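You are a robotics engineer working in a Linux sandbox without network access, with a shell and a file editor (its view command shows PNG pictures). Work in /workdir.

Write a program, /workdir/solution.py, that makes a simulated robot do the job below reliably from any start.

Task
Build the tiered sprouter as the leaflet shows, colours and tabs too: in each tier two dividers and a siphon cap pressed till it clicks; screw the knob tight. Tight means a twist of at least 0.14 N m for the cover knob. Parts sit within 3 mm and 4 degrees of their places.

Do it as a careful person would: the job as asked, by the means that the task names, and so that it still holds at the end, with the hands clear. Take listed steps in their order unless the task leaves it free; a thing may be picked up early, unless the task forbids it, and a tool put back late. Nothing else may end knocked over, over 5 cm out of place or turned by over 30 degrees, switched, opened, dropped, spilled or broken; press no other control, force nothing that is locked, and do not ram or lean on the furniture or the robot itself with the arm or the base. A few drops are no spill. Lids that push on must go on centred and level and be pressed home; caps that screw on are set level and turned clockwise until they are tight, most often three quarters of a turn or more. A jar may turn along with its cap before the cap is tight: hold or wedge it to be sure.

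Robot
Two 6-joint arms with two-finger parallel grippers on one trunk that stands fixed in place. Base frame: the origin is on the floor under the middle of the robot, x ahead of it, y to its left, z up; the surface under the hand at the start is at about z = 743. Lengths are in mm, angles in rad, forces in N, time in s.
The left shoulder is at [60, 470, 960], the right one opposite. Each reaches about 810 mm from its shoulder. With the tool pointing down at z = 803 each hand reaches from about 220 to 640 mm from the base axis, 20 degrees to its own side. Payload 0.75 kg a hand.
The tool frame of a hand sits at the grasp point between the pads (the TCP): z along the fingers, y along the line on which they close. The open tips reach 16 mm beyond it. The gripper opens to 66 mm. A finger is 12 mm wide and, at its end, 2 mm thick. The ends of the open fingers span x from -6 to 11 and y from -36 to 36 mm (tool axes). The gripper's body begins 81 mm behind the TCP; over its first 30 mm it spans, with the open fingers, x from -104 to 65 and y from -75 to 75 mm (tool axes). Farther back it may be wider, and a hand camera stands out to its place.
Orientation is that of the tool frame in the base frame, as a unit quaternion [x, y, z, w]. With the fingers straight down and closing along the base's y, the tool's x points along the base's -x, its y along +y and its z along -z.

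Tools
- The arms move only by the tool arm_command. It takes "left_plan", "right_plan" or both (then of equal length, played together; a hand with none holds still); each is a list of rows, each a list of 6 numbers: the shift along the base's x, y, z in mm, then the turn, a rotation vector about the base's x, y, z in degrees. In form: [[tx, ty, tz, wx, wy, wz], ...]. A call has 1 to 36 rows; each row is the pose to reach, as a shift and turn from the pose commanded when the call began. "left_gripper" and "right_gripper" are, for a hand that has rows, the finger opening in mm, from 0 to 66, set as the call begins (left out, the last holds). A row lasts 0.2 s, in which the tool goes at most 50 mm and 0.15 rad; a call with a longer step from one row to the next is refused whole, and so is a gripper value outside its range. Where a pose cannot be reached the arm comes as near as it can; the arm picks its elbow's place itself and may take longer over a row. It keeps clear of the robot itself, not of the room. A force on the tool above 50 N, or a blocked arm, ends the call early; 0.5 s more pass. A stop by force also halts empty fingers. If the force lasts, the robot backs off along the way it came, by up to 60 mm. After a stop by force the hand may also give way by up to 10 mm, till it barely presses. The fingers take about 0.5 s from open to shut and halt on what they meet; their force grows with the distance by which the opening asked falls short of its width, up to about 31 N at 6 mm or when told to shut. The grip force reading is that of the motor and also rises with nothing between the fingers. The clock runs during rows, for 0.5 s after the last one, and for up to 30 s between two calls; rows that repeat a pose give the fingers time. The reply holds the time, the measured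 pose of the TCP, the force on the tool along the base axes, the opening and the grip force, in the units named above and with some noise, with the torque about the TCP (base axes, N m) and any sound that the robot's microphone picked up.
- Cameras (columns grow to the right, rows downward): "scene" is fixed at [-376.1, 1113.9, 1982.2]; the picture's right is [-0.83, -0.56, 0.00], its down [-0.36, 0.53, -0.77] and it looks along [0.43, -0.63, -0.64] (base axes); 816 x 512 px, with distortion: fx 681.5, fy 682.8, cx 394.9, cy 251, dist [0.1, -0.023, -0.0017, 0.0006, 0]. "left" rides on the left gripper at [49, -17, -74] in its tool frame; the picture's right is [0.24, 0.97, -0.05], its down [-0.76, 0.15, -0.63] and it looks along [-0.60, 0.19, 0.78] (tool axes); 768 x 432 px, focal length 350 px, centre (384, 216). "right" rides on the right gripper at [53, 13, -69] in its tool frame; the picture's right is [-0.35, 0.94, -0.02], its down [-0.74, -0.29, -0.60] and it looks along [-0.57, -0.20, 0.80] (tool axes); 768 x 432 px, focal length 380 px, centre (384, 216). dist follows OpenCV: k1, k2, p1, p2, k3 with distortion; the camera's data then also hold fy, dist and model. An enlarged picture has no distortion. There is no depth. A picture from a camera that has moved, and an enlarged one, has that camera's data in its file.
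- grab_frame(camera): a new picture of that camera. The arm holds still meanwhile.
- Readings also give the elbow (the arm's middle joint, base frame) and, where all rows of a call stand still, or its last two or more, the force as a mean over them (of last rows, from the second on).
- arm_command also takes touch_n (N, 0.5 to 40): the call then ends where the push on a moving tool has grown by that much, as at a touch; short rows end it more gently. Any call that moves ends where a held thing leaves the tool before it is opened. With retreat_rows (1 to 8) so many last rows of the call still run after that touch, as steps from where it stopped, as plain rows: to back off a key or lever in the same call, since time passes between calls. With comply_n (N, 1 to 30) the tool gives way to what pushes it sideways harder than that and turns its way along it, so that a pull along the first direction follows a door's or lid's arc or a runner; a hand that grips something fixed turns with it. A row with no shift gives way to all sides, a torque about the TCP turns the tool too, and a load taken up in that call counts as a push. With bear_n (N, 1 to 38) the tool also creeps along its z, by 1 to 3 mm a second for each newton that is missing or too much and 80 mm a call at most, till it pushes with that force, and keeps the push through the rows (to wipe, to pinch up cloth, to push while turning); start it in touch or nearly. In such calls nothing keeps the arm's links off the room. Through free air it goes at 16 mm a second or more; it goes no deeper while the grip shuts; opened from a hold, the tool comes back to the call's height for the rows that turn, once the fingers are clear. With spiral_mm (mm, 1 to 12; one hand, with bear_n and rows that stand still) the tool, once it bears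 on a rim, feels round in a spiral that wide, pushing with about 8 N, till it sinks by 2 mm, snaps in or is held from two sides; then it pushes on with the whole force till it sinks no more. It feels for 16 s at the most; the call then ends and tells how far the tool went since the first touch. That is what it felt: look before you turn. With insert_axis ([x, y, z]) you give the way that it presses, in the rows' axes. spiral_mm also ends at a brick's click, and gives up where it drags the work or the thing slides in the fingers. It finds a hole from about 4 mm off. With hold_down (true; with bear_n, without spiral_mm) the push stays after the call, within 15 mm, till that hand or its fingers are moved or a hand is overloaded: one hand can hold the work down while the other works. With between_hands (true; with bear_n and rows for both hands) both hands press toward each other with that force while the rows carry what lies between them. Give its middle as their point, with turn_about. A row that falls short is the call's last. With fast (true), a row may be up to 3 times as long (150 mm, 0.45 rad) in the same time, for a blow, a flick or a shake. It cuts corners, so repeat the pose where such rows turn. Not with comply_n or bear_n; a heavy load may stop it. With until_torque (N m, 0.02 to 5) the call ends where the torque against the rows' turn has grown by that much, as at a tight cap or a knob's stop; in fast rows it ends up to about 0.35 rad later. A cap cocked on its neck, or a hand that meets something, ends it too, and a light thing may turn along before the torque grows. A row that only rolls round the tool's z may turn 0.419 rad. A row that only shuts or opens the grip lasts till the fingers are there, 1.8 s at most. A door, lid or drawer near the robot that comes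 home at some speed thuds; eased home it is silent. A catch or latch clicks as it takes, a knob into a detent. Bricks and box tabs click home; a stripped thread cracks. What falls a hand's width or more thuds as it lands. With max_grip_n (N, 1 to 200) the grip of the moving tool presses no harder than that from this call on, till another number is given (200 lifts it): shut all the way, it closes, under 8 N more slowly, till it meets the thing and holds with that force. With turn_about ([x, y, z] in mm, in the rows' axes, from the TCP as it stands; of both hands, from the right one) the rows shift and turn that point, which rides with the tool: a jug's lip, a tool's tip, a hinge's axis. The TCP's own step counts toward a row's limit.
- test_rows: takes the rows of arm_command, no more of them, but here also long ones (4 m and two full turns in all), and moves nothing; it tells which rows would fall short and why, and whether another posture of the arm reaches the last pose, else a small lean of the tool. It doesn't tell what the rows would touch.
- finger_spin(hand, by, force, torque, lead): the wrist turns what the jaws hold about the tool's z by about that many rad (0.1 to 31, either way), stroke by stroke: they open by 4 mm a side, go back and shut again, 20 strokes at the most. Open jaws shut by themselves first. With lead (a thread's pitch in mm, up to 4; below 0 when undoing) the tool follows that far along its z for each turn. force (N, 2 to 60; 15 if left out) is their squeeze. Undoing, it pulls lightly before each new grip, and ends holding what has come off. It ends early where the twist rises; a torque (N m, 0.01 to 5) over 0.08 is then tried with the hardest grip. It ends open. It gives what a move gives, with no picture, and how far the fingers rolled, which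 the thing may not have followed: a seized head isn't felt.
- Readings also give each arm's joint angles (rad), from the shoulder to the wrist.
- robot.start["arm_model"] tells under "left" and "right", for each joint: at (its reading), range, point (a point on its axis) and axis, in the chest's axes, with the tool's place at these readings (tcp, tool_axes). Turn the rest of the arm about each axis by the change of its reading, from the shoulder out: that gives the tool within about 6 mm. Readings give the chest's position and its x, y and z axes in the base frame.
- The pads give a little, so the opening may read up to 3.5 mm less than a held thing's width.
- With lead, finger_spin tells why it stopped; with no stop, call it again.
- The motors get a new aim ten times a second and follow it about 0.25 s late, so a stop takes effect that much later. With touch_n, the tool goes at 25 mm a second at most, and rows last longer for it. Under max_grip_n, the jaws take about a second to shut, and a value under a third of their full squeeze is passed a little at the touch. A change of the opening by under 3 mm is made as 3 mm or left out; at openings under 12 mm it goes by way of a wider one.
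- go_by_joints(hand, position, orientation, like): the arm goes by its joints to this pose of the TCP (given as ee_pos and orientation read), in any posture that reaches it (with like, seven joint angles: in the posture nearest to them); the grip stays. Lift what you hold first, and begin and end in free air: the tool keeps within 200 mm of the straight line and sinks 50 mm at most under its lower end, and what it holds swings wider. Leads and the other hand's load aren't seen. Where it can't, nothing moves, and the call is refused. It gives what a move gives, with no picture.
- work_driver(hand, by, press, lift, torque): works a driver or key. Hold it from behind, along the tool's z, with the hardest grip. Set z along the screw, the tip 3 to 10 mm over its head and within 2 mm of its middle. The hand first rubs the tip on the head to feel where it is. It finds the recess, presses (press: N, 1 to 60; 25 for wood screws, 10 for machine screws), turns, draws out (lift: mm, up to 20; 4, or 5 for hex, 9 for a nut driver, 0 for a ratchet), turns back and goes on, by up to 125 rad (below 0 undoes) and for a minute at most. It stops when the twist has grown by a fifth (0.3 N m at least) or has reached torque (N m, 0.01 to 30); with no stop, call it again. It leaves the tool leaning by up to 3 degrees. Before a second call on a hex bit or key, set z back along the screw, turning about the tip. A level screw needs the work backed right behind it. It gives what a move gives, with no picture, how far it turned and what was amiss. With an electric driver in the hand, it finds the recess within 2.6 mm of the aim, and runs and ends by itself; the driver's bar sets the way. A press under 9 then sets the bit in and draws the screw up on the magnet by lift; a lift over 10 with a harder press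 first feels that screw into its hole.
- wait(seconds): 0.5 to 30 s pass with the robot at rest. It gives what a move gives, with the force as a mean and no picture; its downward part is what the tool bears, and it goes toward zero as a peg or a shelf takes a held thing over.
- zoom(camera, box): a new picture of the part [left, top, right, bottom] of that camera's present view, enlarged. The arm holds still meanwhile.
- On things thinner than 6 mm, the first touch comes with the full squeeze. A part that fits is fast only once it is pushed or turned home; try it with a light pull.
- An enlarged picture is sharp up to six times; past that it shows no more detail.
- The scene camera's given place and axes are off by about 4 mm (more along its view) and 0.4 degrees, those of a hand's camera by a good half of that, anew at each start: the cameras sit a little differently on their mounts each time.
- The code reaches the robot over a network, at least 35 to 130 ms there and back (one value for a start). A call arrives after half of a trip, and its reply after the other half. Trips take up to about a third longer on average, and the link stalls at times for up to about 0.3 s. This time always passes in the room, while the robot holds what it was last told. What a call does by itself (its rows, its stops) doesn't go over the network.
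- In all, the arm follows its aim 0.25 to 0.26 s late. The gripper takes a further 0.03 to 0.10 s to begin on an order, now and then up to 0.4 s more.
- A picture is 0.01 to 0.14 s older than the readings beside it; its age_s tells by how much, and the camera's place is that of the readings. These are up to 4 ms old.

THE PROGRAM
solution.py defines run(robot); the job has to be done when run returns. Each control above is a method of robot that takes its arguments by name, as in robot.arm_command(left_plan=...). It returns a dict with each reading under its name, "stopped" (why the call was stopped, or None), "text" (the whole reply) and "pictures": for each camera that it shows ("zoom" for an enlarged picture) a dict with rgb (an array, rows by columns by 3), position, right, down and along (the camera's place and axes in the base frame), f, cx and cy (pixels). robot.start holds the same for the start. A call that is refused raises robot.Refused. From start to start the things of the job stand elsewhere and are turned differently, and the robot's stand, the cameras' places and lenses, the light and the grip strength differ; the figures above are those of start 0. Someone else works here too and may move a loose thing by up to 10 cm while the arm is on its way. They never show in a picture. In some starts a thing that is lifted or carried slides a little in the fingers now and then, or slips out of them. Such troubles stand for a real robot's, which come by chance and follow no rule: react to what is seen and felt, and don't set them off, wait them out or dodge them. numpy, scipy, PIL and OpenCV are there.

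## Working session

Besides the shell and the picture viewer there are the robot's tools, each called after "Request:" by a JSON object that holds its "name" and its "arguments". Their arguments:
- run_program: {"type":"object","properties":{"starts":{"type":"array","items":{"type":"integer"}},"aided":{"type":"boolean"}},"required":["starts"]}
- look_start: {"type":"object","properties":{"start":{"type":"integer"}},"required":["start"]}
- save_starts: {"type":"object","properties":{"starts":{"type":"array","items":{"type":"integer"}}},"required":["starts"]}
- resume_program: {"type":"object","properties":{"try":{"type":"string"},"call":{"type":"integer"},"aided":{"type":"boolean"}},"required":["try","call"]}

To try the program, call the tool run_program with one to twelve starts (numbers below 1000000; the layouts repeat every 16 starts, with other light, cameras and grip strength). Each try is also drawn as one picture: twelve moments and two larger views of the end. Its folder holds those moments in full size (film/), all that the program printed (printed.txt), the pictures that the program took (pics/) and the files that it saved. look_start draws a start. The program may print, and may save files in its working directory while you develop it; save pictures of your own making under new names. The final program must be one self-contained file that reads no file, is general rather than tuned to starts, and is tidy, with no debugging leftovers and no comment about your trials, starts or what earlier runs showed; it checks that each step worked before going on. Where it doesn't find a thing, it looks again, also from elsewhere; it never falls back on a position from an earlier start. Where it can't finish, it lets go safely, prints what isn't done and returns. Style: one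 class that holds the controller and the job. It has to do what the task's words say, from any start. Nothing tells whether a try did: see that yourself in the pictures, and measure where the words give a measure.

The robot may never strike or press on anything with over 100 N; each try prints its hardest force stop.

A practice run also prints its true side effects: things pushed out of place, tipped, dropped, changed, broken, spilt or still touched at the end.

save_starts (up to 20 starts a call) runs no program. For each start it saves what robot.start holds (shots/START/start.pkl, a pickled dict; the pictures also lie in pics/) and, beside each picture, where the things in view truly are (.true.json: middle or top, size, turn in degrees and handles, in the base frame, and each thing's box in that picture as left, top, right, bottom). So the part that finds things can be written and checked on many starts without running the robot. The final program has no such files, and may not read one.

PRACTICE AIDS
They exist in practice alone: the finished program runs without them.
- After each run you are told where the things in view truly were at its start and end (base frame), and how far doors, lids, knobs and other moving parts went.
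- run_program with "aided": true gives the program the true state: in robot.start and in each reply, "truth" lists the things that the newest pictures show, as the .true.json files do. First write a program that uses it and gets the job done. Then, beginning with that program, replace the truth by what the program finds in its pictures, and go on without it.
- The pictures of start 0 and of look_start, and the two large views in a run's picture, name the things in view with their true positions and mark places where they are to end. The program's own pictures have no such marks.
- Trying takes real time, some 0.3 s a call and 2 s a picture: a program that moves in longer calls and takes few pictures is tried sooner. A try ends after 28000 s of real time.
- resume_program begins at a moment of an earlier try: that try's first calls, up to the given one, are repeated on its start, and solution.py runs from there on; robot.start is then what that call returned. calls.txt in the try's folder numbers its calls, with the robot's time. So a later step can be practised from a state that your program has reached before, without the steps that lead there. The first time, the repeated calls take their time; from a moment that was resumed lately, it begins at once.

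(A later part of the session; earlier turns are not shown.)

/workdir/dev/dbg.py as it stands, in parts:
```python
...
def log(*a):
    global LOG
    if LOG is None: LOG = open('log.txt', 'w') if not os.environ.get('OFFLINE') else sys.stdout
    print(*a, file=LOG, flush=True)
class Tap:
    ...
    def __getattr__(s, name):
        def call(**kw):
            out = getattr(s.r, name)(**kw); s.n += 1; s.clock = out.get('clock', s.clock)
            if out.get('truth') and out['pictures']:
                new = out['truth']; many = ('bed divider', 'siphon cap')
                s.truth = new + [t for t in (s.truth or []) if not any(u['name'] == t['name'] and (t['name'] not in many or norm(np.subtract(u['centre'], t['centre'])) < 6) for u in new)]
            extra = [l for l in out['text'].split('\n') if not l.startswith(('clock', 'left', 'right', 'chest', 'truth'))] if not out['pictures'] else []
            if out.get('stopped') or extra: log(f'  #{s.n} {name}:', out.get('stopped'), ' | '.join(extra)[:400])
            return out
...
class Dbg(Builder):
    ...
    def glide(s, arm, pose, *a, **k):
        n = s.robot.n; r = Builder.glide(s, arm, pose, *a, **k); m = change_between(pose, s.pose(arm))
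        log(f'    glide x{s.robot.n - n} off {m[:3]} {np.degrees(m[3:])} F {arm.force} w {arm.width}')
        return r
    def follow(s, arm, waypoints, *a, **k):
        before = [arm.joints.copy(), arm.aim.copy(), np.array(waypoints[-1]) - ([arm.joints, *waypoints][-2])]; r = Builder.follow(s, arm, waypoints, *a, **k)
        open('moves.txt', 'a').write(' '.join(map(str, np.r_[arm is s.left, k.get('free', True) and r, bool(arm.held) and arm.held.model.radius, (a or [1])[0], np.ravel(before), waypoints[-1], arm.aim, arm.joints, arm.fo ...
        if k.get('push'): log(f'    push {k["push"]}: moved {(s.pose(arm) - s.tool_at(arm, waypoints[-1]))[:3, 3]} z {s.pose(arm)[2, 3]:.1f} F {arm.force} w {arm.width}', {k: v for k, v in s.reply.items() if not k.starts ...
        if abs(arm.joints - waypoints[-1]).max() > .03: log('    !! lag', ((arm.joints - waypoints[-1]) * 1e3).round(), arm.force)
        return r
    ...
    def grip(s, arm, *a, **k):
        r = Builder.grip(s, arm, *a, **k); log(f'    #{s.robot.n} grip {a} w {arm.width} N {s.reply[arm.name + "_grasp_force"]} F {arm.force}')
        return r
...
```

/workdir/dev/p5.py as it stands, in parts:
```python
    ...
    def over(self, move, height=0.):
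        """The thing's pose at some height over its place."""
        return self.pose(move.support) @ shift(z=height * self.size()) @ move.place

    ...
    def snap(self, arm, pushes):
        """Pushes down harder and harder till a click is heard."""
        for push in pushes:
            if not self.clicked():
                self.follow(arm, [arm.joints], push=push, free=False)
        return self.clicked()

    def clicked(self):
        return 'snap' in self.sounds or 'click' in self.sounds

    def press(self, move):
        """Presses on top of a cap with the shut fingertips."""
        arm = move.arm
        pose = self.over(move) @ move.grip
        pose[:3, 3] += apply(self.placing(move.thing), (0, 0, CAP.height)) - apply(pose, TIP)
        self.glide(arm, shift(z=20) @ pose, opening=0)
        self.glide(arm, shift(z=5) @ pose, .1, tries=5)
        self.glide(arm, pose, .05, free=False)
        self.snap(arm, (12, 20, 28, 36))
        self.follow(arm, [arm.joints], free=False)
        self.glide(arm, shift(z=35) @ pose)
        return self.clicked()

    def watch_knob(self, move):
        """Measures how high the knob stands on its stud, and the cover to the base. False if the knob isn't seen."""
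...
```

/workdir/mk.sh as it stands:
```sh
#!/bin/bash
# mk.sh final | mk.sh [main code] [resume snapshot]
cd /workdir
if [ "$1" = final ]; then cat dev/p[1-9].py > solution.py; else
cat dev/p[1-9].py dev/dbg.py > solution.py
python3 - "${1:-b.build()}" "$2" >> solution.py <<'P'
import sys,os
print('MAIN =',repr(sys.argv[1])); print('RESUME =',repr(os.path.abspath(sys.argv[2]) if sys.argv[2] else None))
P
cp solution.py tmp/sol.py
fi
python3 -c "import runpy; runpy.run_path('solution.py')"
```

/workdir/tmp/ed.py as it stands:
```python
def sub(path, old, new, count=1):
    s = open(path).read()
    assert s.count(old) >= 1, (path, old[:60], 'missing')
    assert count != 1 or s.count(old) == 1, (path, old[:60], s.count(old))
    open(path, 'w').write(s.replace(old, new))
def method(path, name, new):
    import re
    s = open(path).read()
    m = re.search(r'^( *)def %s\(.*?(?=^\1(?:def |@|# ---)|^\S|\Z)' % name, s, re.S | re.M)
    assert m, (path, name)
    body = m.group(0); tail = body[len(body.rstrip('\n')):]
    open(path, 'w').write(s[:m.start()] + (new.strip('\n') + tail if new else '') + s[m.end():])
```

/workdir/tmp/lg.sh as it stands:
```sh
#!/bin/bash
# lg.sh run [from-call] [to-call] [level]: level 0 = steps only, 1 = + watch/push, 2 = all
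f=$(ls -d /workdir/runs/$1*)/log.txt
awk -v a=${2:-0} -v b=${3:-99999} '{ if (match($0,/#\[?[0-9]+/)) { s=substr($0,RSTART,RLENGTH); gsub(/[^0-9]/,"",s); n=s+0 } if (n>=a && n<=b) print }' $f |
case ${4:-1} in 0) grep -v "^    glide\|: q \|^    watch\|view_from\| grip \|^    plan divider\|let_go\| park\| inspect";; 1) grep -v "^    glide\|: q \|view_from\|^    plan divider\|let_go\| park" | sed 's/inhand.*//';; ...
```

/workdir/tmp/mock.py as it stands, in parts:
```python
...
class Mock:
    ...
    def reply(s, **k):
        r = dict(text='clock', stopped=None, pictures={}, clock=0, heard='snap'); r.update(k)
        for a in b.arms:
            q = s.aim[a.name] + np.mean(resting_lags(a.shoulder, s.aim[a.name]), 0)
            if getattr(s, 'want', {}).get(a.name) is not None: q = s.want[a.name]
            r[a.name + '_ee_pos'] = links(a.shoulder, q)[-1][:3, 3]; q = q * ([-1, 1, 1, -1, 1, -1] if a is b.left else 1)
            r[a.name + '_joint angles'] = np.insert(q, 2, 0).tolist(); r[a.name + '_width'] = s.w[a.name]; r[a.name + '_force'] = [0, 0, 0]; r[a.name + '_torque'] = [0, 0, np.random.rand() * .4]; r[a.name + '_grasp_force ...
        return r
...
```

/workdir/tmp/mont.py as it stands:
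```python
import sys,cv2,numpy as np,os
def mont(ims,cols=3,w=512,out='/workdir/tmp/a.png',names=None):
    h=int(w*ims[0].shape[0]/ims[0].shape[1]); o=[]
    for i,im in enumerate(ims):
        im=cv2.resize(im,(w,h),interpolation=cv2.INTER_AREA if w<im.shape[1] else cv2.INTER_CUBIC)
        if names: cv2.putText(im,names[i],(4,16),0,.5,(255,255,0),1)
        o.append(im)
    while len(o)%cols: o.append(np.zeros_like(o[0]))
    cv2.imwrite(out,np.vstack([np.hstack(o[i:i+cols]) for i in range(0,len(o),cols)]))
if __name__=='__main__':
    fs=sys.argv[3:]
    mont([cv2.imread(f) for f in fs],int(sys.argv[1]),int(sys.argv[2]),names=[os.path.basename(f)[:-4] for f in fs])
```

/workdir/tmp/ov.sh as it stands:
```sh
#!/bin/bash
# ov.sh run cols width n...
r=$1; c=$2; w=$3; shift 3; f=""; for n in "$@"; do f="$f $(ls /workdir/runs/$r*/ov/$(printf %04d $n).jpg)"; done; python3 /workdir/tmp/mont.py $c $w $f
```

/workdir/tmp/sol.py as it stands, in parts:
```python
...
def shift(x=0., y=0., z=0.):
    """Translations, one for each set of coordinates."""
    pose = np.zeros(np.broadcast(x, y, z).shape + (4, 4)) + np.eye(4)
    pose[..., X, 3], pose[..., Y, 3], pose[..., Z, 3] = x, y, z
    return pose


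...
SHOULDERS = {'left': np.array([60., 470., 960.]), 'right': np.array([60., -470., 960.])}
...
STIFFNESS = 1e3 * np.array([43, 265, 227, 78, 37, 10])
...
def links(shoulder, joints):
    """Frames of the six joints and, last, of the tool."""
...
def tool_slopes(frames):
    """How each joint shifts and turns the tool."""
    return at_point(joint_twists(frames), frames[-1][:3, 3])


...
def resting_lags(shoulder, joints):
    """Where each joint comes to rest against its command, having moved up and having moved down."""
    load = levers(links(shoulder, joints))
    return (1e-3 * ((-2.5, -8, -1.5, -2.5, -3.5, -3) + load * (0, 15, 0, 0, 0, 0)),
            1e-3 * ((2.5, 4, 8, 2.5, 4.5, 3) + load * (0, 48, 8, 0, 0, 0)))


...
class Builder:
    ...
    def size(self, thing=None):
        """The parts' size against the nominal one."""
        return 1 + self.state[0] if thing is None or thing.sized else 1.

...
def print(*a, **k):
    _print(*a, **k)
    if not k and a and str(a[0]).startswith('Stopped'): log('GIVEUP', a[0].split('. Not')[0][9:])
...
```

View /workdir/tmp/a.png

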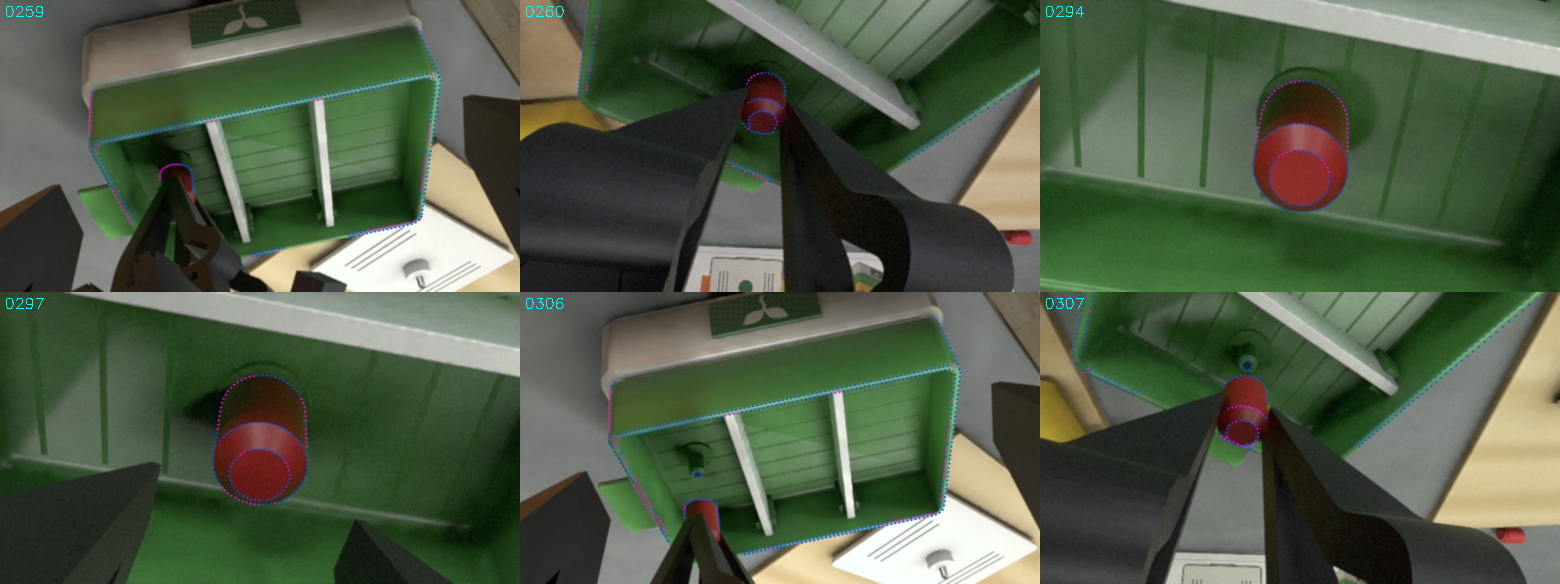

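```bash
cd /workdir && python3 - <<'E'
import sys; sys.path.insert(0,'tmp')
from ed import *
sub('dev/dbg.py',"""        if abs(arm.joints - waypoints[-1]).max() > .03:""","""        if k.get('push') and os.environ.get('TAU'):
            J = tool_slopes(links(arm.shoulder, arm.joints)); W = np.r_[arm.force, 1e3 * np.array(s.reply[arm.name + '_torque'])]
            log('       T', W[3:] / 1e3, 'tau', (-J.T @ W / 1e3).round(2).tolist(), 'K', (STIFFNESS * (arm.aim - arm.joints + np.mean(resting_lags(arm.shoulder, arm.joints), 0)) / 1e3).round(2).tolist(), 'want', (-k['push'] * J[Z] / 1e3).round(2).tolist())
        if abs(arm.joints - waypoints[-1]).max() > .03:""")
sub('dev/dbg.py',"""            out = getattr(s.r, name)(**kw); s.n += 1;""","""            if s.clock > 2500: raise TimeoutError('dev time limit')
            out = getattr(s.r, name)(**kw); s.n += 1;""")
method('dev/p5.py','press','''
    def press(self, move):
        """Presses on a cap's bevel with both fingertips, which centre on it as they close."""
        arm, pose = move.arm, self.over(move, 9.7) @ move.grip
        self.glide(arm, pose, .1, tries=4, opening=22 * self.size())
        self.grip(arm, 14 * self.size())
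        self.follow(arm, [arm.joints], push=6, free=False)
        self.follow(arm, [arm.joints], push=10, free=False)
        self.grip(arm, 10.5 * self.size())
        self.snap(arm, (20, 28, 34, 40, 44))
        self.follow(arm, [arm.joints], free=False)
        self.glide(arm, shift(z=35) @ pose)
        return self.clicked()
''')
E
./mk.sh "os.environ['TAU']='1'; m=args[0]; b.thread(*args); b.steer(m,0,.08,push=2,free=False); b.snap(m.arm,(8,)); b.let_go(m,m.support,b.over(m),(.5,.5,.5,.008,.008,0)); print(b.press(m))" runs/035_start8/snap/thread_0250.pkl
```

```text
(no output)
```

Request:
{"name": "resume_program", "arguments": {"try": "035_start8", "call": 250, "aided": true}}

```text
start 8: the program ran to its end; ended at 454 s after 34 calls; force stops 0; side effects: none; picture: runs/036_start8/film.png
truly, at the start (base frame, mm): sprouter base middle [509.0, 31.0, 763.0], turned 21.0 degrees; green tier middle [526.0, 322.0, 770.0], turned 98.0 degrees; bed divider middle [373.0, -322.0, 762.0], turned 94.0 degrees; bed divider middle [376.0, -358.0, 762.0], turned 109.0 degrees; yellow tier middle [516.0, -154.0, 771.0], turned 97.0 degrees; bed divider middle [366.0, -392.0, 762.0], turned 99.0 degrees; bed divider middle [495.0, -319.0, 762.0], turned -74.0 degrees; orange tier middle [362.0, -185.0, 771.0], turned 92.0 degrees; bed divider middle [510.0, -356.0, 762.0], turned 116.0 degrees; bed divider middle [513.0, -380.0, 762.0], turned 121.0 degrees; sprouter cover middle [393.0, 288.0, 765.0], turned 99.0 degrees; siphon cap middle [606.0, 294.0, 758.0], turned -28.0 degrees; siphon cap middle [616.0, 489.0, 750.0], turned -48.0 degrees; siphon cap middle [313.0, 307.0, 758.0], turned 77.0 degrees; cover knob middle [314.0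, 396.0, 759.0], turned 161.0 degrees; divider board middle [442.0, -249.0, 751.0], turned -86.0 degrees
truly, at the end (base frame, mm): sprouter base middle [370.0, 50.0, 763.0], turned -31.0 degrees; green tier middle [379.0, 45.0, 800.0], turned -31.0 degrees; bed divider middle [349.0, 63.0, 800.0], turned 149.0 degrees; bed divider middle [391.0, 36.0, 800.0], turned 149.0 degrees; yellow tier middle [516.0, -154.0, 771.0], turned 97.0 degrees; bed divider middle [366.0, -392.0, 762.0], turned 99.0 degrees; bed divider middle [495.0, -319.0, 762.0], turned -74.0 degrees; orange tier middle [362.0, -185.0, 771.0], turned 92.0 degrees; bed divider middle [510.0, -356.0, 762.0], turned 116.0 degrees; bed divider middle [513.0, -380.0, 762.0], turned 121.0 degrees; sprouter cover middle [393.0, 288.0, 765.0], turned 99.0 degrees; siphon cap middle [624.0, 296.0, 750.0], turned -6.0 degrees; siphon cap middle [616.0, 489.0, 750.0], turned -48.0 degrees; siphon cap middle [415.0, 23.0, 800.0], turned 98.0 degrees; cover knob middle [315.0, 396.0, 759.0], turned 161.0 degrees; divider board middle [442.0, -249.0, 751.0], turned -86.0 degrees
True
```

```bash
cd /workdir; W=220 tmp/lg.sh 036 260 400 2
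```

```text
#261 t=424 line_up . 18 [0.0, 0.0, 0.0] True
    glide x1 off [ 0.4  0.3 -0.8] [-0.3  0.1  0.1] F [ 2.3 -1.8 -4.1] w 15.3
  #[263, 264] rl siphon cap 1: q 0.81 sc 0.85 sh 0.72 su 0 at [420.  31. 817.] err [5.6 8.  0.2] tilt 0.6/1
  #[263, 264] rl green tier: q 0.90 sc 0.84 sh 0.52 su 0 at [383.  53. 800.] err [ 4.7  7.7 -0.4] yaw 0.4 tilt 0.1/0
    watch True off [ 0.1  0.  17.6] [-0.4  0.3  0.1] inhand [ 0.   0.3  0.1 -0.5  0.7  0. ]
    glide x1 off [-0.6  1.1 -2.5] [ 0.3  0.8 -0.2] F [-7.   8.7 -0.2] w 15.3
    glide x1 off [0.2 0.2 0.1] [-0.1  0.6  0.3] F [-3.2  4.2  0.3] w 15.3
    glide x1 off [ 0.5 -0.4  1.1] [-0.5  0.3 -0.1] F [ 1.4 -1.7  2.3] w 15.3
  #[268, 269] rl siphon cap 1: q 0.71 sc 0.77 sh 0.72 su 0 at [420.  31. 808.] err [5.8 7.6 0.3] tilt 0.6/1
  #[268, 269] rl green tier: q 0.89 sc 0.84 sh 0.44 su 1 at [383.  53. 800.] err [ 4.7  7.6 -0.4] yaw 0.5 tilt 0.1/0
    watch True off [ 0.6 -0.3  8.8] [-0.2 -0.4 -0.1] inhand [-0.1  0.3 -0.1 -0.7  0.3  0. ]
    push 2: moved [ 0.5 -0.4  1.6] z 818.1 F [0.6 0.4 3.8] w 15.3 {'stopped': None}
       T [0.2 0.1 0. ] tau [-0.42, 1.92, 0.94, -0.15, -0.14, 0.01] K [-0.06, 6.75, 1.19, -0.09, -0.03, 0.01] want [-0.0, 1.14, 0.61, -0.0, 0.05, -0.0]
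    glide x1 off [ 0.4 -0.4  1.5] [-0.4 -0.2  0.2] F [0.6 0.4 3.8] w 15.3
    push 8: moved [ 0.   0.2 -0.2] z 817.9 F [ 5.4 -5.2 10.7] w 15.3 {'stopped': None}
       T [ 0.1  0.1 -0.1] tau [-0.49, 7.04, 5.44, -0.19, 1.65, -0.06] K [-0.07, 6.95, 3.37, -0.02, 0.17, -0.0] want [-0.0, 4.55, 2.46, -0.0, 0.21, -0.0]
#271 t=434 let_go . green tier [419.0, 31.0, 789.0] [0.5, 0.5, 0.5, 0.01, 0.01, 0.0]
    #273 grip ((30.588092058962417),) w 30.3 N 0.0 F [-0.3  1.2 -1.1]
    glide x1 off [-0.6 -0.5  4.6] [-0.3  0.1  0. ] F [ 0.1 -0.2 -2.3] w 30.3
#274 t=438 press .
    glide x4 off [0.5 0.4 0.5] [-0.4  0.   0. ] F [-5.4  6.8  0.2] w 23.1
    #279 grip ((14.509352487912018),) w 14.1 N 0.0 F [-5.9  6.6 -1. ]
    push 6: moved [-0.4  0.1 -1.8] z 825.7 F [ 0.1 -0.9  2.8] w 14.4 {'stopped': None}
       T [-0.1 -0.1 -0. ] tau [0.28, 1.78, 1.17, 0.07, 0.3, -0.01] K [-0.05, 5.9, 1.88, 0.14, 0.04, -0.01] want [-0.0, 3.4, 1.84, 0.0, 0.13, -0.0]
    push 10: moved [-1.   0.9 -1.2] z 824.5 F [ 1.9 -5.   9.2] w 15.0 {'stopped': None}
       T [0.1 0.  0. ] tau [0.91, 5.76, 4.17, 0.25, 1.06, 0.0] K [-0.04, 9.09, 3.69, 0.21, 0.12, -0.01] want [-0.0, 5.66, 3.05, 0.01, 0.21, -0.0]
  #282 arm_command: stopped in row 2 (left hand): the held thing left the tool; the commanded pose is now the measured one heard: snap | stopped in row 2 (left hand): the held thing left the tool; the commanded pose is n
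    #282 grip ((10.882014365934014),) w 11.1 N 0.0 F [-3.1  3.5  4.7]
    glide x1 off [ 3.2 -4.7 12.3] [-1.8 -0.3  0.2] F [ 0.   0.  -3.2] w 11.4
END 284 454.0 cpu 1.629005556
```

```bash
cd /workdir/tmp && cat > t7.py <<'E'
from sol import *
import sys
for s in (1,3,8,11,12,6):
    M=np.loadtxt(f'../runs/035_start{s}/moves.txt')
    for left in (1,0):
        m=M[(M[:,0]==left)&(M[:,1]==1)&(M[:,2]<30)]
        sh=SHOULDERS['left' if left else 'right']
        leg,aim,q=m[:,16:22],m[:,28:34],m[:,34:40]
        up,down=resting_lags(sh,q); r=np.where(leg>1e-9,q-aim-up,np.where(leg<-1e-9,q-aim-down,np.nan))*1e3
        print(s,left,*[np.nanmedian(c,0).round().astype(int) for c in [r[:12]]+np.array_split(r[12:],4)])
E
python3 t7.py
```

```text
1 1 [ 0  2 -2  3 -1  0] [ 1  3 -3  0  1  1] [-2  2 -1  0  0  3] [-1  3 -3  1  3  1] [ 0  3 -6  1  0  2]
1 0 [ 1  0 -3 -1  0  0] [-2  1  0  0  0 -2] [-3  1  0 -2 -1  0] [ 1  3 -2  1  2 -2] [ 0  2 -3  1  3 -2]
3 1 [ 0 -1 -1  2  1 -1] [ 0  1  0 -1 -1  1] [ 2  3 -3 -3  2  2] [ 0  3 -2  0  0  1] [ 0  3 -4  0  0  0]
3 0 [ 0  1 -4  0  1  1] [ 2 -1 -2  0  0  0] [ 2  1 -1 -1 -1  0] [ 2 -1  4 -3 -1  1] [ 1  1  3  0  1 -2]
8 1 [ 0  0  1 -1 -2  1] [ 0  2 -2  0  0  3] [ 1  3 -3  0  1  2] [ 1  1  0 -1  1  3] [ 0 -3  3  0  0  4]
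8 0 [ 1  0 -1  0  0  0] [ 0  1 -1 -1  0 -2] [ 0  2 -3 -1  3  0] [ 0  2 -2 -1  2 -1] [ -6 -11  -2   6  -2   4]
11 1 [ 0  2 -1  2  1  2] [ 1  2  0  0 -1  1] [1 1 0 0 0 1] [1 2 0 0 1 0] [ 1  1 -2 -1 -1  2]
11 0 [-1  0 -4 -1  2  0] [ 0  0  0  0  0 -2] [-2  0 -1  2 -1 -3] [-2  0  0  3  1 -4] [-2  1  3  1 -1  0]
12 1 [ 0  2 -2  0  2  0] [ 0  2 -2  1  1  0] [-1  1  3 -1 -3  0] [ 2  2  1 -1 -2  3] [ 0 -2  4 -1 -3  1]
12 0 [ 1  1 -2  0 -1 -1] [ 0  0  0 -1 -1  2] [ 0  0  0 -1  1 -2] [ 0  0 -2 -5  0 -2] [-1  0 -1 -2  2  0]
6 1 [0 1 0 0 0 0] [ 1  2 -1  0  0  2] [ 0  3 -2  2  0  1] [ 0  1  0 -1 -2  0] [1 1 2 0 2 1]
6 0 [ 1  1  0 -1  3 -1] [ 0  2 -3  1  0 -2] [-2  1  0  1  0 -1] [-1  0  0  0 -1  2] [ 1  0  1 -1 -2  0]
```

```bash
cd /workdir && W=150 tmp/lg.sh 035_start6 600 690 2 | grep -v "^    glide" | head -70; ls runs/035_start6/film
```

```text
  #601 arm_command: None heard: snap
    push 12: moved [ 0.2  0.1 -1.7] z 892.0 F [  5.4 -10.2  15.2] w 16.1 {'stopped': None, 'heard': 'snap'}
#601 t=899 let_go . orange tier [395.0, -21.0, 864.0] [0.5, 0.5, 0.5, 0.01, 0.01, 0.0]
    #603 grip ((31.181459917679447),) w 31.0 N 0.1 F [-2.3  3.5 -0.4]
#604 t=904 add ['cover'] orange tier [0.0, 0.0, 34.0]
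    plan cover: right cost 1.9 tilts 0 0 w 23.6 goal [343. -35. 889.] lean 0 yaw -165 cpu 0.0
#604 t=904 park right
#605 t=907 view_from left [342.58, -34.81, 884.99] 310 40 -1.06 .
    !! lag [-2. 35. -9.  3.  6. -0.] [ 1.1 -7.7  1.9]
#606 t=911 pick .
  #[608] r cover: q 0.97 sc 0.99 sh 0.43 su 0 at [ 438. -243.  766.] err [4.6 2.6 0.3] yaw 0.7 tilt 0.1/0
  #[611] r cover: q 0.96 sc 0.99 sh 0.33 su 0 at [ 438. -243.  766.] err [4.7 2.8 0.3] yaw 0.6 tilt 0.1/0
    #615 grip (0,) w 22.5 N 32.8 F [-0.3 -0.1  2.3]
#616 t=926 seat .
  #[617] l orange tier: q 0.99 sc 0.79 sh 0.42 su 1 at [352. -33. 874.] err [2.8 2.3 0.4] yaw 0.4 tilt 0.1/0
  #[619, 620] lr cover: q 0.93 sc 0.97 sh 0.80 su 3 at [339. -35. 932.] err [3.2 2.5 0. ] yaw 0.5 tilt 0.6/1
  #[619, 620] lr orange tier: q 0.90 sc 0.51 sh 0.07 su 0 at [353. -33. 874.] err [3.5 2.2 0.3] yaw 0.4 tilt 0.1/0
    watch True off [-3.8  1.7 26. ] [-0.3  0.7  0.1] inhand [-0.3  0.1  0.1 -0.4 -0.1 -0.1]
#620 t=931 thread . 6 1.6
#620 t=931 line_up . 12 [0.0, 0.0, 0.0] False
  #[623, 624] lr cover: q 0.95 sc 0.98 sh 0.82 su 0 at [343. -36. 919.] err [2.3 2.3 0.2] yaw 0.6 tilt 1.0/1
  #[623, 624] lr orange tier: q 0.94 sc 0.53 sh 0.07 su 0 at [352. -33. 874.] err [3.5 2.1 0.3] yaw 0.4 tilt 0.1/0
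    watch True off [ 0.4 -0.6 13.2] [-0.7 -0.8  0.2] inhand [-0.2  0.1  0.  -0.4 -0.2 -0.1]
  #[631, 632] lr cover: q 0.96 sc 0.98 sh 0.83 su 0 at [344. -36. 907.] err [2.6 2.1 0.4] yaw 0.5 tilt 0.8/1
  #[631, 632] lr orange tier: q 0.00 sc 0.00 sh 0.00 su 0 at [352. -33. 874.] err [3.5 2.1 0.3] yaw 0.4 tilt 0.1/0
  #[631, 632] lr orange tier: q 0.00 sc 0.00 sh 0.00 su 0 at [352. -33. 874.] err [3.5 2.1 0.3] yaw 0.4 tilt 0.1/0
    watch True off [ 0.5 -0.8  1.4] [-0.4 -0.7  0.1] inhand [-0.3  0.1  0.  -0.5 -0.3 -0.2]
    push 2: moved [ 0.5 -0.5  1.2] z 918.9 F [0.7 0.4 4.8] w 22.5 {'stopped': None}
#633 t=945 let_go . orange tier [344.0, -36.0, 891.0] [1.0, 1.0, 1.5, 0.02, 0.02, 0.01]
    #635 grip ((43.6229429316851),) w 43.5 N 0.2 F [1.4 2.3 0.3]
    #637 grip (66.0,) w 66.0 N 0.0 F [2.  2.6 1.1]
  #[638, 639] lr cover: q 0.97 sc 0.99 sh 0.93 su 1 at [344. -36. 907.] err [2.7 2.4 0.5] yaw 0.6 tilt 0.2/0
  #[638, 639] lr orange tier: q 0.00 sc 0.00 sh 0.00 su 0 at [352. -33. 874.] err [3.5 2.2 0.4] yaw 0.5 tilt 0.1/0
  #[638, 639] lr orange tier: q 0.00 sc 0.00 sh 0.00 su 0 at [352. -33. 874.] err [3.5 2.2 0.4] yaw 0.5 tilt 0.1/0
    watch True off [ 0.5 -0.5  0.5] [-0.  -0.1  0.1] inhand [-0.2  0.1 -0.7  0.3  0.6  0. ]
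#639 t=951 add ['knob'] cover [0.0, 0.0, 21.0]
#639 t=951 inspect knob
#639 t=951 view_from left [330.34, 364.18, 760.34] 170 62 -0.37
  #[641] l knob: q 0.76 sc 0.83 sh 1.00 su 0 at [332. 365. 760.] err [1.4 2.6 1.2] tilt 0.9/0
  #[641] l knob: q 0.45 sc 0.55 sh 1.00 su 6 at [334. 364. 758.] err [ 3.1  1.7 -0.5] tilt 117.0/0
  #[641] l knob: q 0.60 sc 0.66 sh 1.00 su 10 at [333. 365. 761.] err [2.1 2.5 2.4] tilt 58.7/0
    plan knob None
#641 t=957 restage ['knob']
    plan knob: left cost 4.7 tilts 1 0 w 32.2 goal [240.  60. 741.] lean 0 yaw 150 cpu 0.1
#641 t=957 pick .
  #[643] l knob: q 0.74 sc 0.82 sh 1.00 su 12 at [333. 365. 759.] err [2.4 2.6 0.4] tilt 7.2/0
  #[645] l knob: q 0.73 sc 0.81 sh 1.00 su 2 at [333. 365. 760.] err [1.6 2.9 0.7] tilt 6.3/0
    #648 grip (0,) w 31.3 N 33.0 F [-0.7 -0.7  5.4]
#649 t=968 set_down . [240.0, 60.0, 741.0]
#649 t=968 park right
  #[652] l knob: q 0.33 sc 0.38 sh 0.83 su 9 at [240.  58. 773.] err [7.4 0.7 2.7] tilt 0.6/6
  searched  #[652] l knob: q 0.35 sc 0.40 sh 0.84 su 6 at [241.  57. 774.] err [7.9 0.4 3.6] tilt 1.2/6
#654 t=984 let_go . frame 7 [240.0, 60.0, 741.0] [3.0, 3.0, 1.5, 0.0, 0.0, 0.05]
    #656 grip ((50.21705847018215),) w 50.2 N 0.1 F [ 1.7 -0.1  0.2]
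    #658 grip (66.0,) w 66.0 N 0.1 F [ 1.  -1.1 -3.4]
  #[659] l knob: q 0.86 sc 0.87 sh 1.00 su 1 at [240.  61. 751.] err [ 4.3  2.5 -0.1] tilt 0.0/0
    plan knob: right cost 8.3 tilts 0 0 w 32.2 goal [344. -36. 912.] lean 0 yaw 60 cpu 0.0
#659 t=989 view_from left [343.51, -35.55, 921.62] 310 40 -1.06 .
#660 t=997 pick .
#660 t=997 park left
  #[663] r knob: q 0.87 sc 0.88 sh 1.00 su 1 at [240.  61. 751.] err [3.6 2.  0.3] tilt 0.1/0
  #[667] r knob: q 0.87 sc 0.88 sh 1.00 su 0 at [240.  61. 751.] err [3.7 2.  0.4] tilt 0.1/0
    #671 grip (0,) w 31.3 N 33.0 F [ 2.9  8.3 -0.8]
#672 t=1018 seat .
  #[673] l cover: q 0.00 sc 0.00 sh 0.00 su 0 at [344. -36. 906.] err [2.6 2.5 0. ] yaw -0.5 tilt 0.1/0
#673 t=1018 view_from left [343.56, -35.54, 906.03] 380 55
#675 t=1022 park right
  #676 arm_command: None heard: thud, thud
#676 t=1028 view_from left [343.54, -35.57, 921.6] 310 40 -1.06 .
  #[678] l cover: q 0.20 sc 0.14 sh 1.00 su 0 at [330. -46. 906.] err [-195.3  423.2  140. ] yaw -0.7 tilt 0.1/165
00_0s.png
01_42s.png
02_83s.png
03_122s.png
04_178s.png
05_250s.png
06_354s.png
07_493s.png
08_677s.png
09_796s.png
10_933s.png
11_1068s.png
```

View /workdir/runs/035_start6/film.png

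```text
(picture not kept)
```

```bash
cd /workdir && W=140 tmp/lg.sh 035_start3 835 995 2 | grep -v "^    glide\| roll \|view_from\|line_up\| grip \|let_go" | sed 's/inhand.*//' | head -90
```

```text
#835 t=1185 add ['knob'] cover [0.0, 0.0, 21.0]
#835 t=1185 inspect knob
  #[837] l knob: q 0.22 sc 0.35 sh 1.00 su 2 at [259. 391. 753.] err [ 8.1 -0.6  2.9] tilt 18.3/47
  #[837] l knob: q 0.82 sc 0.85 sh 1.00 su 2 at [260. 392. 753.] err [ 9.5 -0.3  3.3] tilt 85.5/47
  #[837] l knob: q 0.72 sc 0.77 sh 0.82 su 2 at [256. 391. 756.] err [ 5.2 -1.1  5.7] tilt 92.7/47
#837 t=1190 restage ['knob']
    plan knob: left cost 9.3 tilts 8 3 w 31.3 goal [344. 296. 761.] lean 90 yaw -90 cpu 0.4
#837 t=1190 pick .
  #[839] l knob: q 0.21 sc 0.26 sh 1.00 su 1 at [260. 391. 753.] err [ 9.2 -0.9  3.1] tilt 85.5/47
#839 t=1193 lose knob
  #839 pick FAILED
#839 t=1193 search ['knob'] .
  #[841] l knob: q 0.84 sc 0.86 sh 1.00 su 2 at [257. 389. 761.] err [ 6.  -3.2 10.8] tilt 8.5/47
  #[841] l knob: q 0.95 sc 0.96 sh 0.83 su 1 at [257. 389. 758.] err [ 6.  -3.   8.4] tilt 90.5/47
  #[841] l knob: q 0.73 sc 0.78 sh 1.00 su 2 at [257. 389. 762.] err [ 6.  -3.  11.6] tilt 171.1/47
#841 t=1196 inspect knob
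  #[843] l knob: q 0.35 sc 0.45 sh 1.00 su 3 at [260. 392. 752.] err [ 9.4 -0.3  2.5] tilt 19.5/47
  #[843] l knob: q 0.77 sc 0.80 sh 0.82 su 1 at [256. 391. 757.] err [ 5.3 -1.1  6.6] tilt 91.7/47
  #[843] l knob: q 0.63 sc 0.68 sh 1.00 su 3 at [260. 391. 754.] err [ 8.6 -0.5  4.5] tilt 82.5/47
#843 t=1200 restage ['knob']
    plan knob: left cost 4.1 tilts 45 39 w 31.3 goal [408. 352. 746.] lean 8 yaw -90 cpu 0.1
#843 t=1200 pick .
  #[845] l knob: q 0.23 sc 0.28 sh 1.00 su 3 at [259. 391. 757.] err [ 8.1 -1.2  6.5] tilt 91.7/47
  #[848] l knob: q 0.20 sc 0.28 sh 1.00 su 1 at [257. 391. 755.] err [ 6.5 -1.5  5.2] tilt 92.3/47
#853 t=1215 set_down . [408.0, 352.0, 745.0]
  #[855] l knob: q 0.17 sc 0.19 sh 0.79 su 6 at [410. 350. 777.] err [8.9 0.8 1.6] tilt 4.8/40
  searched  #[855] l knob: q 0.31 sc 0.40 sh 0.79 su 33 at [409. 349. 778.] err [ 8.4 -0.1  2.7] tilt 20.0/40
  #[862] l knob: q 0.05 sc 0.09 sh 0.51 su 4 at [408. 347. 755.] err [ 9.3 12.2  1.5] tilt 0.0/0
#862 t=1230 lose knob
  #862 set_down FAILED
#862 t=1230 search ['knob'] .
  #[864] l knob: q 1.00 sc 1.00 sh 1.00 su 0 at [407. 331. 756.] err [ 8.2 -3.8  1.8] tilt 1.3/0
  #[864] l knob: q 0.99 sc 0.99 sh 1.00 su 6 at [407. 331. 757.] err [ 8.3 -4.5  3.5] tilt 58.4/0
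  #[864] l knob: q 1.00 sc 1.00 sh 1.00 su 0 at [407. 331. 758.] err [ 8.2 -3.8  3.8] tilt 179.3/0
#864 t=1234 inspect knob
  #[866] l knob: q 0.96 sc 0.97 sh 1.00 su 0 at [407. 333. 756.] err [ 7.9 -2.1  1.7] tilt 0.8/0
  #[866] l knob: q 0.69 sc 0.75 sh 1.00 su 7 at [406. 334. 759.] err [ 6.5 -1.3  4.8] tilt 124.2/0
  #[866] l knob: q 0.71 sc 0.78 sh 1.00 su 7 at [408. 332. 756.] err [ 8.8 -2.7  2.2] tilt 56.5/0
    plan knob: left cost 2.0 tilts 1 0 w 31.3 goal [372.  24. 903.] lean 0 yaw -121 cpu 0.0
#867 t=1240 pick .
  #[869] l knob: q 0.96 sc 0.97 sh 1.00 su 1 at [407. 333. 756.] err [ 8.4 -2.2  1.7] tilt 0.5/0
  #[873] l knob: q 0.94 sc 0.96 sh 1.00 su 0 at [407. 333. 756.] err [ 8.1 -2.3  1.5] tilt 0.8/0
#877 t=1253 seat .
  #[878] r cover: q 0.85 sc 0.96 sh 1.00 su 3 at [372.  22. 897.] err [ 7.  -1.5  0.4] yaw -0.5 tilt 0.2/0
  #[880, 881] rl knob: q 0.69 sc 0.82 sh 0.72 su 2 at [372.  23. 947.] err [ 7.3 -2.8  1.7] tilt 1.3/1
  #[880, 881] rl cover: q 0.85 sc 0.96 sh 0.93 su 1 at [372.  22. 897.] err [ 7.1 -2.1  0.4] yaw -0.5 tilt 0.2/0
    watch True off [ 0.5  1.8 33.1] [ 0.5 -1.3  0.2] 
#881 t=1259 thread . 10 1
  #[884, 885] rl knob: q 0.67 sc 0.80 sh 0.72 su 0 at [372.  22. 929.] err [ 7.4 -2.2  0.7] tilt 0.6/2
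  #[884, 885] rl cover: q 0.94 sc 0.97 sh 0.90 su 0 at [372.  22. 897.] err [ 7.2 -2.1  0.4] yaw -0.5 tilt 0.2/0
    watch True off [ 0.1 -0.1 15.7] [-0.3  0.5  0.1] 
  #[888, 889] rl knob: q 0.65 sc 0.73 sh 0.74 su 2 at [373.  21. 922.] err [ 7.  -2.7  1.1] tilt 3.8/2
  #[888, 889] rl cover: q 0.95 sc 0.97 sh 0.90 su 2 at [373.  21. 897.] err [ 7.9 -2.6  0.4] yaw -0.5 tilt 0.2/0
    watch True off [-0.1  0.5  9.1] [ 3.3  1.4 -0.2] 
  #[891, 892] rl knob: q 0.65 sc 0.76 sh 0.75 su 0 at [373.  22. 931.] err [ 7.  -2.   0.7] tilt 0.7/3
  #[891, 892] rl cover: q 0.29 sc 0.38 sh 0.90 su 55 at [377.  26. 897.] err [10.5  3.  -8.6] yaw -0.5 tilt 0.2/3
  #[891, 892] rl cover: q 0.29 sc 0.46 sh 0.90 su 12 at [377.  27. 897.] err [11.2  4.1 -8.6] yaw 0.3 tilt 0.2/3
    watch True off [ 0.2  0.7 17.7] [-0.1 -0.8 -0. ] 
  #[898, 899] rl knob: q 0.65 sc 0.75 sh 0.75 su 1 at [372.  21. 929.] err [ 7.1 -2.6  1.5] tilt 3.5/2
  #[898, 899] rl cover: q 0.36 sc 0.52 sh 0.90 su 25 at [375.  28. 897.] err [10.1  4.6 -6.7] yaw -0.3 tilt 0.2/2
  #[898, 899] rl cover: q 0.36 sc 0.52 sh 0.90 su 24 at [375.  28. 897.] err [10.1  4.7 -6.7] yaw -0.3 tilt 0.2/2
    watch True off [-1.   0.6 15.5] [ 3.3  0.5 -0.1] 
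  #[901, 902] rl knob: q 0.62 sc 0.74 sh 0.75 su 0 at [373.  21. 930.] err [ 6.9 -2.6  0.6] tilt 1.0/5
  #[901, 902] rl cover: q 0.22 sc 0.40 sh 0.90 su 6 at [376.  28. 897.] err [10.4  5.7 -7.6] yaw 0.5 tilt 0.2/5
  #[901, 902] rl cover: q 0.22 sc 0.40 sh 0.90 su 5 at [376.  28. 897.] err [10.4  5.8 -7.6] yaw 0.6 tilt 0.2/5
    watch True off [-0.2  0.1 16.6] [0.6 0.5 0.1] 
  #[906, 907] rl knob: q 0.53 sc 0.68 sh 0.82 su 19 at [375.  20. 928.] err [ 9.1 -4.8  1. ] tilt 4.3/2
  searched  #[906, 907] rl knob: q 0.55 sc 0.69 sh 0.82 su 20 at [375.  20. 928.] err [ 8.8 -4.7  1.2] tilt 8.0/2
  #[906, 907] rl cover: q 0.39 sc 0.46 sh 0.90 su 54 at [376.  25. 898.] err [ 9.5  0.8 -6.4] yaw 0.1 tilt 0.2/2
  #[906, 907] rl cover: q 0.39 sc 0.47 sh 0.90 su 58 at [376.  25. 898.] err [ 9.6  1.  -6.4] yaw 0.4 tilt 0.2/2
    watch True off [ 1.2 -0.3 15.3] [ 5.9  5.1 -0.3] 
  #[910, 911] rl knob: q 0.57 sc 0.71 sh 0.84 su 3 at [373.  21. 932.] err [ 7.  -3.8  1.2] tilt 2.1/7
  searched  #[910, 911] rl knob: q 0.56 sc 0.71 sh 0.84 su 5 at [373.  21. 932.] err [ 7.  -3.8  1.2] tilt 3.4/7
  #[910, 911] rl cover: q 0.24 sc 0.38 sh 0.90 su 80 at [377.  25. 898.] err [ 9.4  2.6 -9.3] yaw 0.6 tilt 0.2/7
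  #[910, 911] rl cover: q 0.25 sc 0.39 sh 0.90 su 80 at [377.  25. 898.] err [ 9.4  2.9 -9.3] yaw 0.8 tilt 0.2/7
    watch True off [-0.1  0.2 19.2] [2.9 1.4 0.3] 
  #[913, 914] rl knob: q 0.62 sc 0.72 sh 0.79 su 10 at [374.  24. 931.] err [ 7.7 -1.5 -0.3] tilt 6.2/7
  #[913, 914] rl cover: q 0.32 sc 0.43 sh 0.91 su 60 at [377.  26. 898.] err [ 9.5  2.  -9.3] yaw 1.3 tilt 0.2/6
  #[913, 914] rl cover: q 0.33 sc 0.43 sh 0.91 su 60 at [377.  26. 898.] err [ 9.5  2.  -9.3] yaw 1.3 tilt 0.2/6
    watch True off [ 0.8  3.1 17.7] [6.1 0.3 0.9] 
  #[925, 926] rl knob: q 0.65 sc 0.77 sh 0.80 su 4 at [372.  24. 927.] err [ 7.7 -1.9  0.6] tilt 4.9/2
  #[925, 926] rl cover: q 0.66 sc 0.64 sh 0.90 su 87 at [374.  27. 898.] err [ 8.7  0.3 -4.2] yaw -0.0 tilt 0.2/2
  #[925, 926] rl cover: q 0.66 sc 0.64 sh 0.90 su 87 at [374.  27. 898.] err [ 8.7  0.3 -4.2] yaw -0.0 tilt 0.2/2
    watch True off [-1.2  3.5 13.6] [4.7 0.4 0.2] 
  #[928, 929] rl knob: q 0.66 sc 0.78 sh 0.80 su 0 at [372.  23. 929.] err [ 7.2 -2.1  0.1] tilt 1.8/4
  #[928, 929] rl cover: q 0.43 sc 0.45 sh 0.91 su 46 at [375.  25. 898.] err [ 9.1  1.  -7.4] yaw 1.3 tilt 0.2/4
  #[928, 929] rl cover: q 0.43 sc 0.45 sh 0.91 su 46 at [375.  25. 898.] err [ 9.1  1.  -7.4] yaw 1.3 tilt 0.2/4
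    watch True off [-0.5  1.7 16. ] [ 1.6 -0.3  0. ] 
  #[937, 938] rl knob: q 0.63 sc 0.75 sh 0.82 su 1 at [374.  20. 931.] err [ 7.7 -2.2  0.6] tilt 0.9/2
  #[937, 938] rl cover: q 0.51 sc 0.54 sh 0.90 su 74 at [377.  25. 898.] err [ 9.6  4.3 -8.3] yaw 1.1 tilt 0.2/2
```

```bash
cd /workdir && W=140 tmp/lg.sh 035_start9 340 372 2 | grep -v "^    glide\| roll \|line_up\| grip \|let_go\|plan" | sed 's/inhand.*//' | head -30; for s in 035_start1 035_start11 035_start12 034_start4; do awk '/add \[.knob/{p=1} p&&/watch True/{print} /screw/{exit}' runs/$s/log.txt | sed 's/inhand.*//' | tr '\n' ' '; echo; done; tmp/ov.sh 035_start9 3 520 348 363 366 2>&1 | tail -1
```

```text
  #[342, 343] lr divider 1: q 0.92 sc 0.84 sh 0.76 su 0 at [369.  32. 848.] err [-1.6  4.6 -0.1] yaw 0.5 tilt 0.2/0
  #[342, 343] lr yellow tier: q 0.91 sc 0.88 sh 0.39 su 1 at [336.  40. 833.] err [-1.9  5.2  0.1] yaw 0.6 tilt 0.2/0
    watch True off [-0.6  0.1 14.7] [-0.   0.2 -0.1] 
    push 2: moved [ 0.3 -0.3 -0.3] z 845.1 F [-3.3 -3.7  2.5] w 3.1 {'stopped': None}
  #[349, 350] lr divider 1: q 0.78 sc 0.97 sh 0.42 su 1 at [370.  32. 832.] err [-1.   4.7 -0.7] yaw 0.7 tilt 0.6/0
  #[349, 350] lr yellow tier: q 0.92 sc 0.90 sh 0.43 su 2 at [337.  41. 833.] err [-2.4  4.9  0.1] yaw 0.6 tilt 0.2/0
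    watch True off [-0.7 -0.2 -0.4] [0.  0.8 0.1] 
#350 t=522 add . yellow tier [24.0, 0.0, 8.0]
#350 t=522 park right
#351 t=528 view_from left [345.61, 38.52, 843.37] 310 40 -0.99 .
#352 t=531 pick .
  #[354] r divider 5: q 0.85 sc 0.92 sh 0.86 su 1 at [ 557. -382.  760.] err [ 1.6  5.3 -0.9] yaw 0.5 tilt 0.0/0
  #[358] r divider 5: q 0.84 sc 0.92 sh 0.57 su 0 at [ 557. -382.  760.] err [ 1.8  5.2 -1. ] yaw 0.4 tilt 0.0/0
#362 t=544 seat .
  #[363] l yellow tier: q 0.57 sc 0.73 sh 0.63 su 0 at [337.  41. 833.] err [-2.3  4.8  0.1] yaw 0.7 tilt 0.2/0
#363 t=544 view_from left [345.51, 38.52, 833.09] 380 55
#365 t=547 view_from left [345.53, 38.5, 843.4] 310 40 -0.99 .
  #[367] l yellow tier: q 0.56 sc 0.74 sh 0.61 su 1 at [337.  41. 833.] err [-2.3  5.1  0.1] yaw 0.9 tilt 0.2/0
#367 t=549 view_from left [345.51, 38.52, 833.09] 380 65
#369 t=552 view_from left [345.53, 38.5, 843.4] 310 40 -0.99 .
  #[371] l yellow tier: q 0.55 sc 0.74 sh 0.61 su 1 at [337.  41. 833.] err [-2.2  5.2  0.1] yaw 0.9 tilt 0.2/0
#371 t=555 view_from left [345.51, 38.52, 833.09] 380 75
    watch True off [ 0.1  0.2 32.6] [ 0.6 -1.3  0.1]      watch True off [-0.7  0.5 14. ] [-0.4  0.4  0. ]      watch True off [-0.  -0.  15.7] [-0.6  0.4  0.3]      watch True off [0.4 0.1 6.4] [-0.5 -0.9  0.1]  
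    watch True off [-0.2  3.7 30.7] [-0.2  0.9 -0.2]      watch True off [-0.2  0.2 13.9] [0.4 0.9 0.1]      watch True off [0.2 0.  6.6] [-0.2 -0.5 -0.3]  
    watch True off [-0.5 -2.1 30.5] [ 0.  -0.7 -0.6]      watch True off [ 0.5 -0.  14.6] [ 0.1 -0.7 -0.2]      watch True off [-0.5  0.5  4.3] [3.3 2.  0.1]  
    watch True off [-1.   0.2 33.1] [ 0.6 -0.8 -0.2]      watch True off [ 0.3 -0.6 17.9] [-0.1 -0.6  0.1]      watch True off [-0.1  0.7  5.9] [4.5 1.9 0. ]  
ls: cannot access '/workdir/runs/035_start9*/ov/0366.jpg': No such file or directory
```

```bash
cd /workdir && tmp/ov.sh 035_start9 2 768 349 363; W=140 tmp/lg.sh 035_start13 165 215 2 | grep -v "^    glide\| roll \|line_up\|let_go\|plan\|view_from" | sed 's/inhand.*//' | head -40
```

```text
#165 t=286 add . green tier [24.0, 0.0, 8.0]
#165 t=286 park right
#167 t=293 pick .
  #[169] r divider 4: q 0.41 sc 0.43 sh 0.81 su 13 at [ 345. -389.  760.] err [-5.5  6.1  1.6] yaw 1.7 tilt 0.0/0
#169 t=295 lose divider 4
  #169 pick FAILED
#169 t=295 search ['divider 4'] .
  #[171] r orange tier: q 0.78 sc 0.69 sh 0.68 su 1 at [ 348. -281.  767.] err [-4.7  1.9  1.3] yaw 0.1 tilt 0.2/0
  #[177] r orange tier: q 0.89 sc 0.74 sh 0.74 su 1 at [ 348. -281.  767.] err [-4.6  1.9  1.3] yaw 0.1 tilt 0.2/0
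  #[177] r yellow tier: q 1.00 sc 0.68 sh 0.59 su 0 at [514. 153. 768.] err [-6.4  3.2  0.6] yaw 0.6 tilt 0.1/0
  #[179] r orange tier: q 0.89 sc 0.68 sh 0.54 su 0 at [ 348. -281.  767.] err [-4.6  1.9  1.2] yaw 0.1 tilt 0.2/0
  #[179] r divider 4: q 0.19 sc 0.39 sh 1.00 su 7 at [ 743. -118.  763.] err [279.6 266.5  14. ] yaw 32.6 tilt 6.5/90
  #[179] r divider 4: q 0.33 sc 0.41 sh 1.00 su 7 at [ 694. -181.  764.] err [230.8 203.   15.4] yaw -62.0 tilt 0.4/90
  #[179] r divider 4: q 0.33 sc 0.42 sh 1.00 su 0 at [ 698. -175.  760.] err [235.3 209.4  11.1] yaw -61.6 tilt 0.1/90
  #[179] r divider 4: q 0.24 sc 0.39 sh 1.00 su 5 at [ 768. -198.  760.] err [304.9 186.1  11.2] yaw 34.8 tilt 4.2/90
  #[181] r orange tier: q 0.88 sc 0.77 sh 0.92 su 0 at [ 348. -281.  767.] err [-4.6  1.9  1.2] yaw 0.1 tilt 0.2/0
  #[181] r divider 4: q 0.32 sc 0.42 sh 1.00 su 4 at [ 744. -116.  759.] err [280.6 267.8  10.3] yaw 25.4 tilt 3.6/90
  #[181] r divider 4: q 0.33 sc 0.41 sh 1.00 su 7 at [ 691. -183.  765.] err [228.2 200.8  16.1] yaw -62.1 tilt 0.5/90
  #[181] r divider 4: q 0.34 sc 0.42 sh 1.00 su 0 at [ 695. -176.  761.] err [232.4 208.5  12.4] yaw -61.7 tilt 0.1/90
  #[187] r divider 4: q 0.37 sc 0.29 sh 1.00 su 1 at [ 747. -114.  760.] err [284.3 269.7  10.6] yaw 34.4 tilt 2.3/90
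  #[187] r divider 4: q 0.31 sc 0.29 sh 1.00 su 1 at [ 773. -199.  761.] err [309.5 184.9  11.5] yaw 24.5 tilt 2.1/90
  #[187] r divider 4: q 0.32 sc 0.38 sh 1.00 su 4 at [ 699. -177.  765.] err [235.6 206.6  16.3] yaw -62.6 tilt 0.7/90
  #[187] r divider 4: q 0.33 sc 0.41 sh 1.00 su 1 at [ 704. -173.  760.] err [240.7 211.1  11.4] yaw -61.6 tilt 0.2/90
  #[189] r cover: q 0.93 sc 0.65 sh 1.00 su 0 at [357. 191. 764.] err [-6.9  2.4  1.9] yaw 0.4 tilt 0.1/0
  #[189] r green tier: q 0.67 sc 0.73 sh 0.68 su 0 at [338.  -9. 794.] err [-6.   2.3  1.6] yaw -0.1 tilt 0.3/0
  #[191] l orange tier: q 0.93 sc 0.74 sh 0.98 su 1 at [ 348. -281.  767.] err [-4.7  1.9  1.3] yaw 0.1 tilt 0.2/0
  #[191] l yellow tier: q 1.00 sc 0.87 sh 0.58 su 0 at [514. 153. 768.] err [-6.4  3.2  0.7] yaw 0.7 tilt 0.1/0
  #[191] l divider 4: q 0.50 sc 0.62 sh 0.96 su 0 at [ 345. -142.  759.] err [  31.3 -138.9  -33. ] yaw -79.2 tilt 0.6/0
  #[191] l divider 4: q 0.19 sc 0.24 sh 0.60 su 1 at [ 347. -132.  758.] err [  33.3 -129.5  -34.4] yaw 86.7 tilt 1.0/0
  #[193] r divider 4: q 0.37 sc 0.60 sh 0.94 su 5 at [ 769. -204.  766.] err [305.7 179.9  17.2] yaw 11.1 tilt 6.1/90
  #[193] r divider 4: q 0.38 sc 0.32 sh 0.75 su 2 at [ 693. -166.  764.] err [229.8 218.4  15.5] yaw -63.9 tilt 4.1/90
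  #[193] r divider 4: q 0.25 sc 0.29 sh 0.75 su 2 at [ 698. -166.  761.] err [235.2 217.5  11.5] yaw -61.7 tilt 0.9/90
  #[195] l green tier: q 0.96 sc 0.79 sh 0.59 su 0 at [338.  -8. 794.] err [-6.   2.5  1.7] yaw -0.2 tilt 0.2/0
  #[195] l cover: q 1.00 sc 0.99 sh 0.79 su 0 at [357. 191. 764.] err [-6.9  2.4  1.9] yaw 0.4 tilt 0.1/0
  #[195] l base: q 0.04 sc 0.07 sh 0.58 su 0 at [329.  -8. 760.] err [-6.5  2.5  1.4] yaw -0.2 tilt 0.2/0
  #[195] l divider 4: q 0.38 sc 0.61 sh 1.00 su 0 at [ 335. -136.  761.] err [  21.1 -132.6  -31.3] yaw -78.7 tilt 0.1/0
  #[195] l divider 4: q 0.31 sc 0.28 sh 0.85 su 4 at [ 331. -124.  760.] err [  16.6 -120.7  -32. ] yaw 86.2 tilt 3.2/0
  #[197] l yellow tier: q 0.99 sc 0.68 sh 0.64 su 0 at [514. 153. 768.] err [-6.5  3.2  0.7] yaw 0.7 tilt 0.1/0
  #[197] l cover: q 0.98 sc 0.97 sh 0.93 su 1 at [357. 191. 764.] err [-6.8  2.3  1.9] yaw 0.4 tilt 0.1/0
  #[197] l divider 4: q 0.57 sc 0.35 sh 0.56 su 13 at [664. -15. 755.] err [349.6 -12.3 -36.8] yaw 33.6 tilt 11.6/0
```

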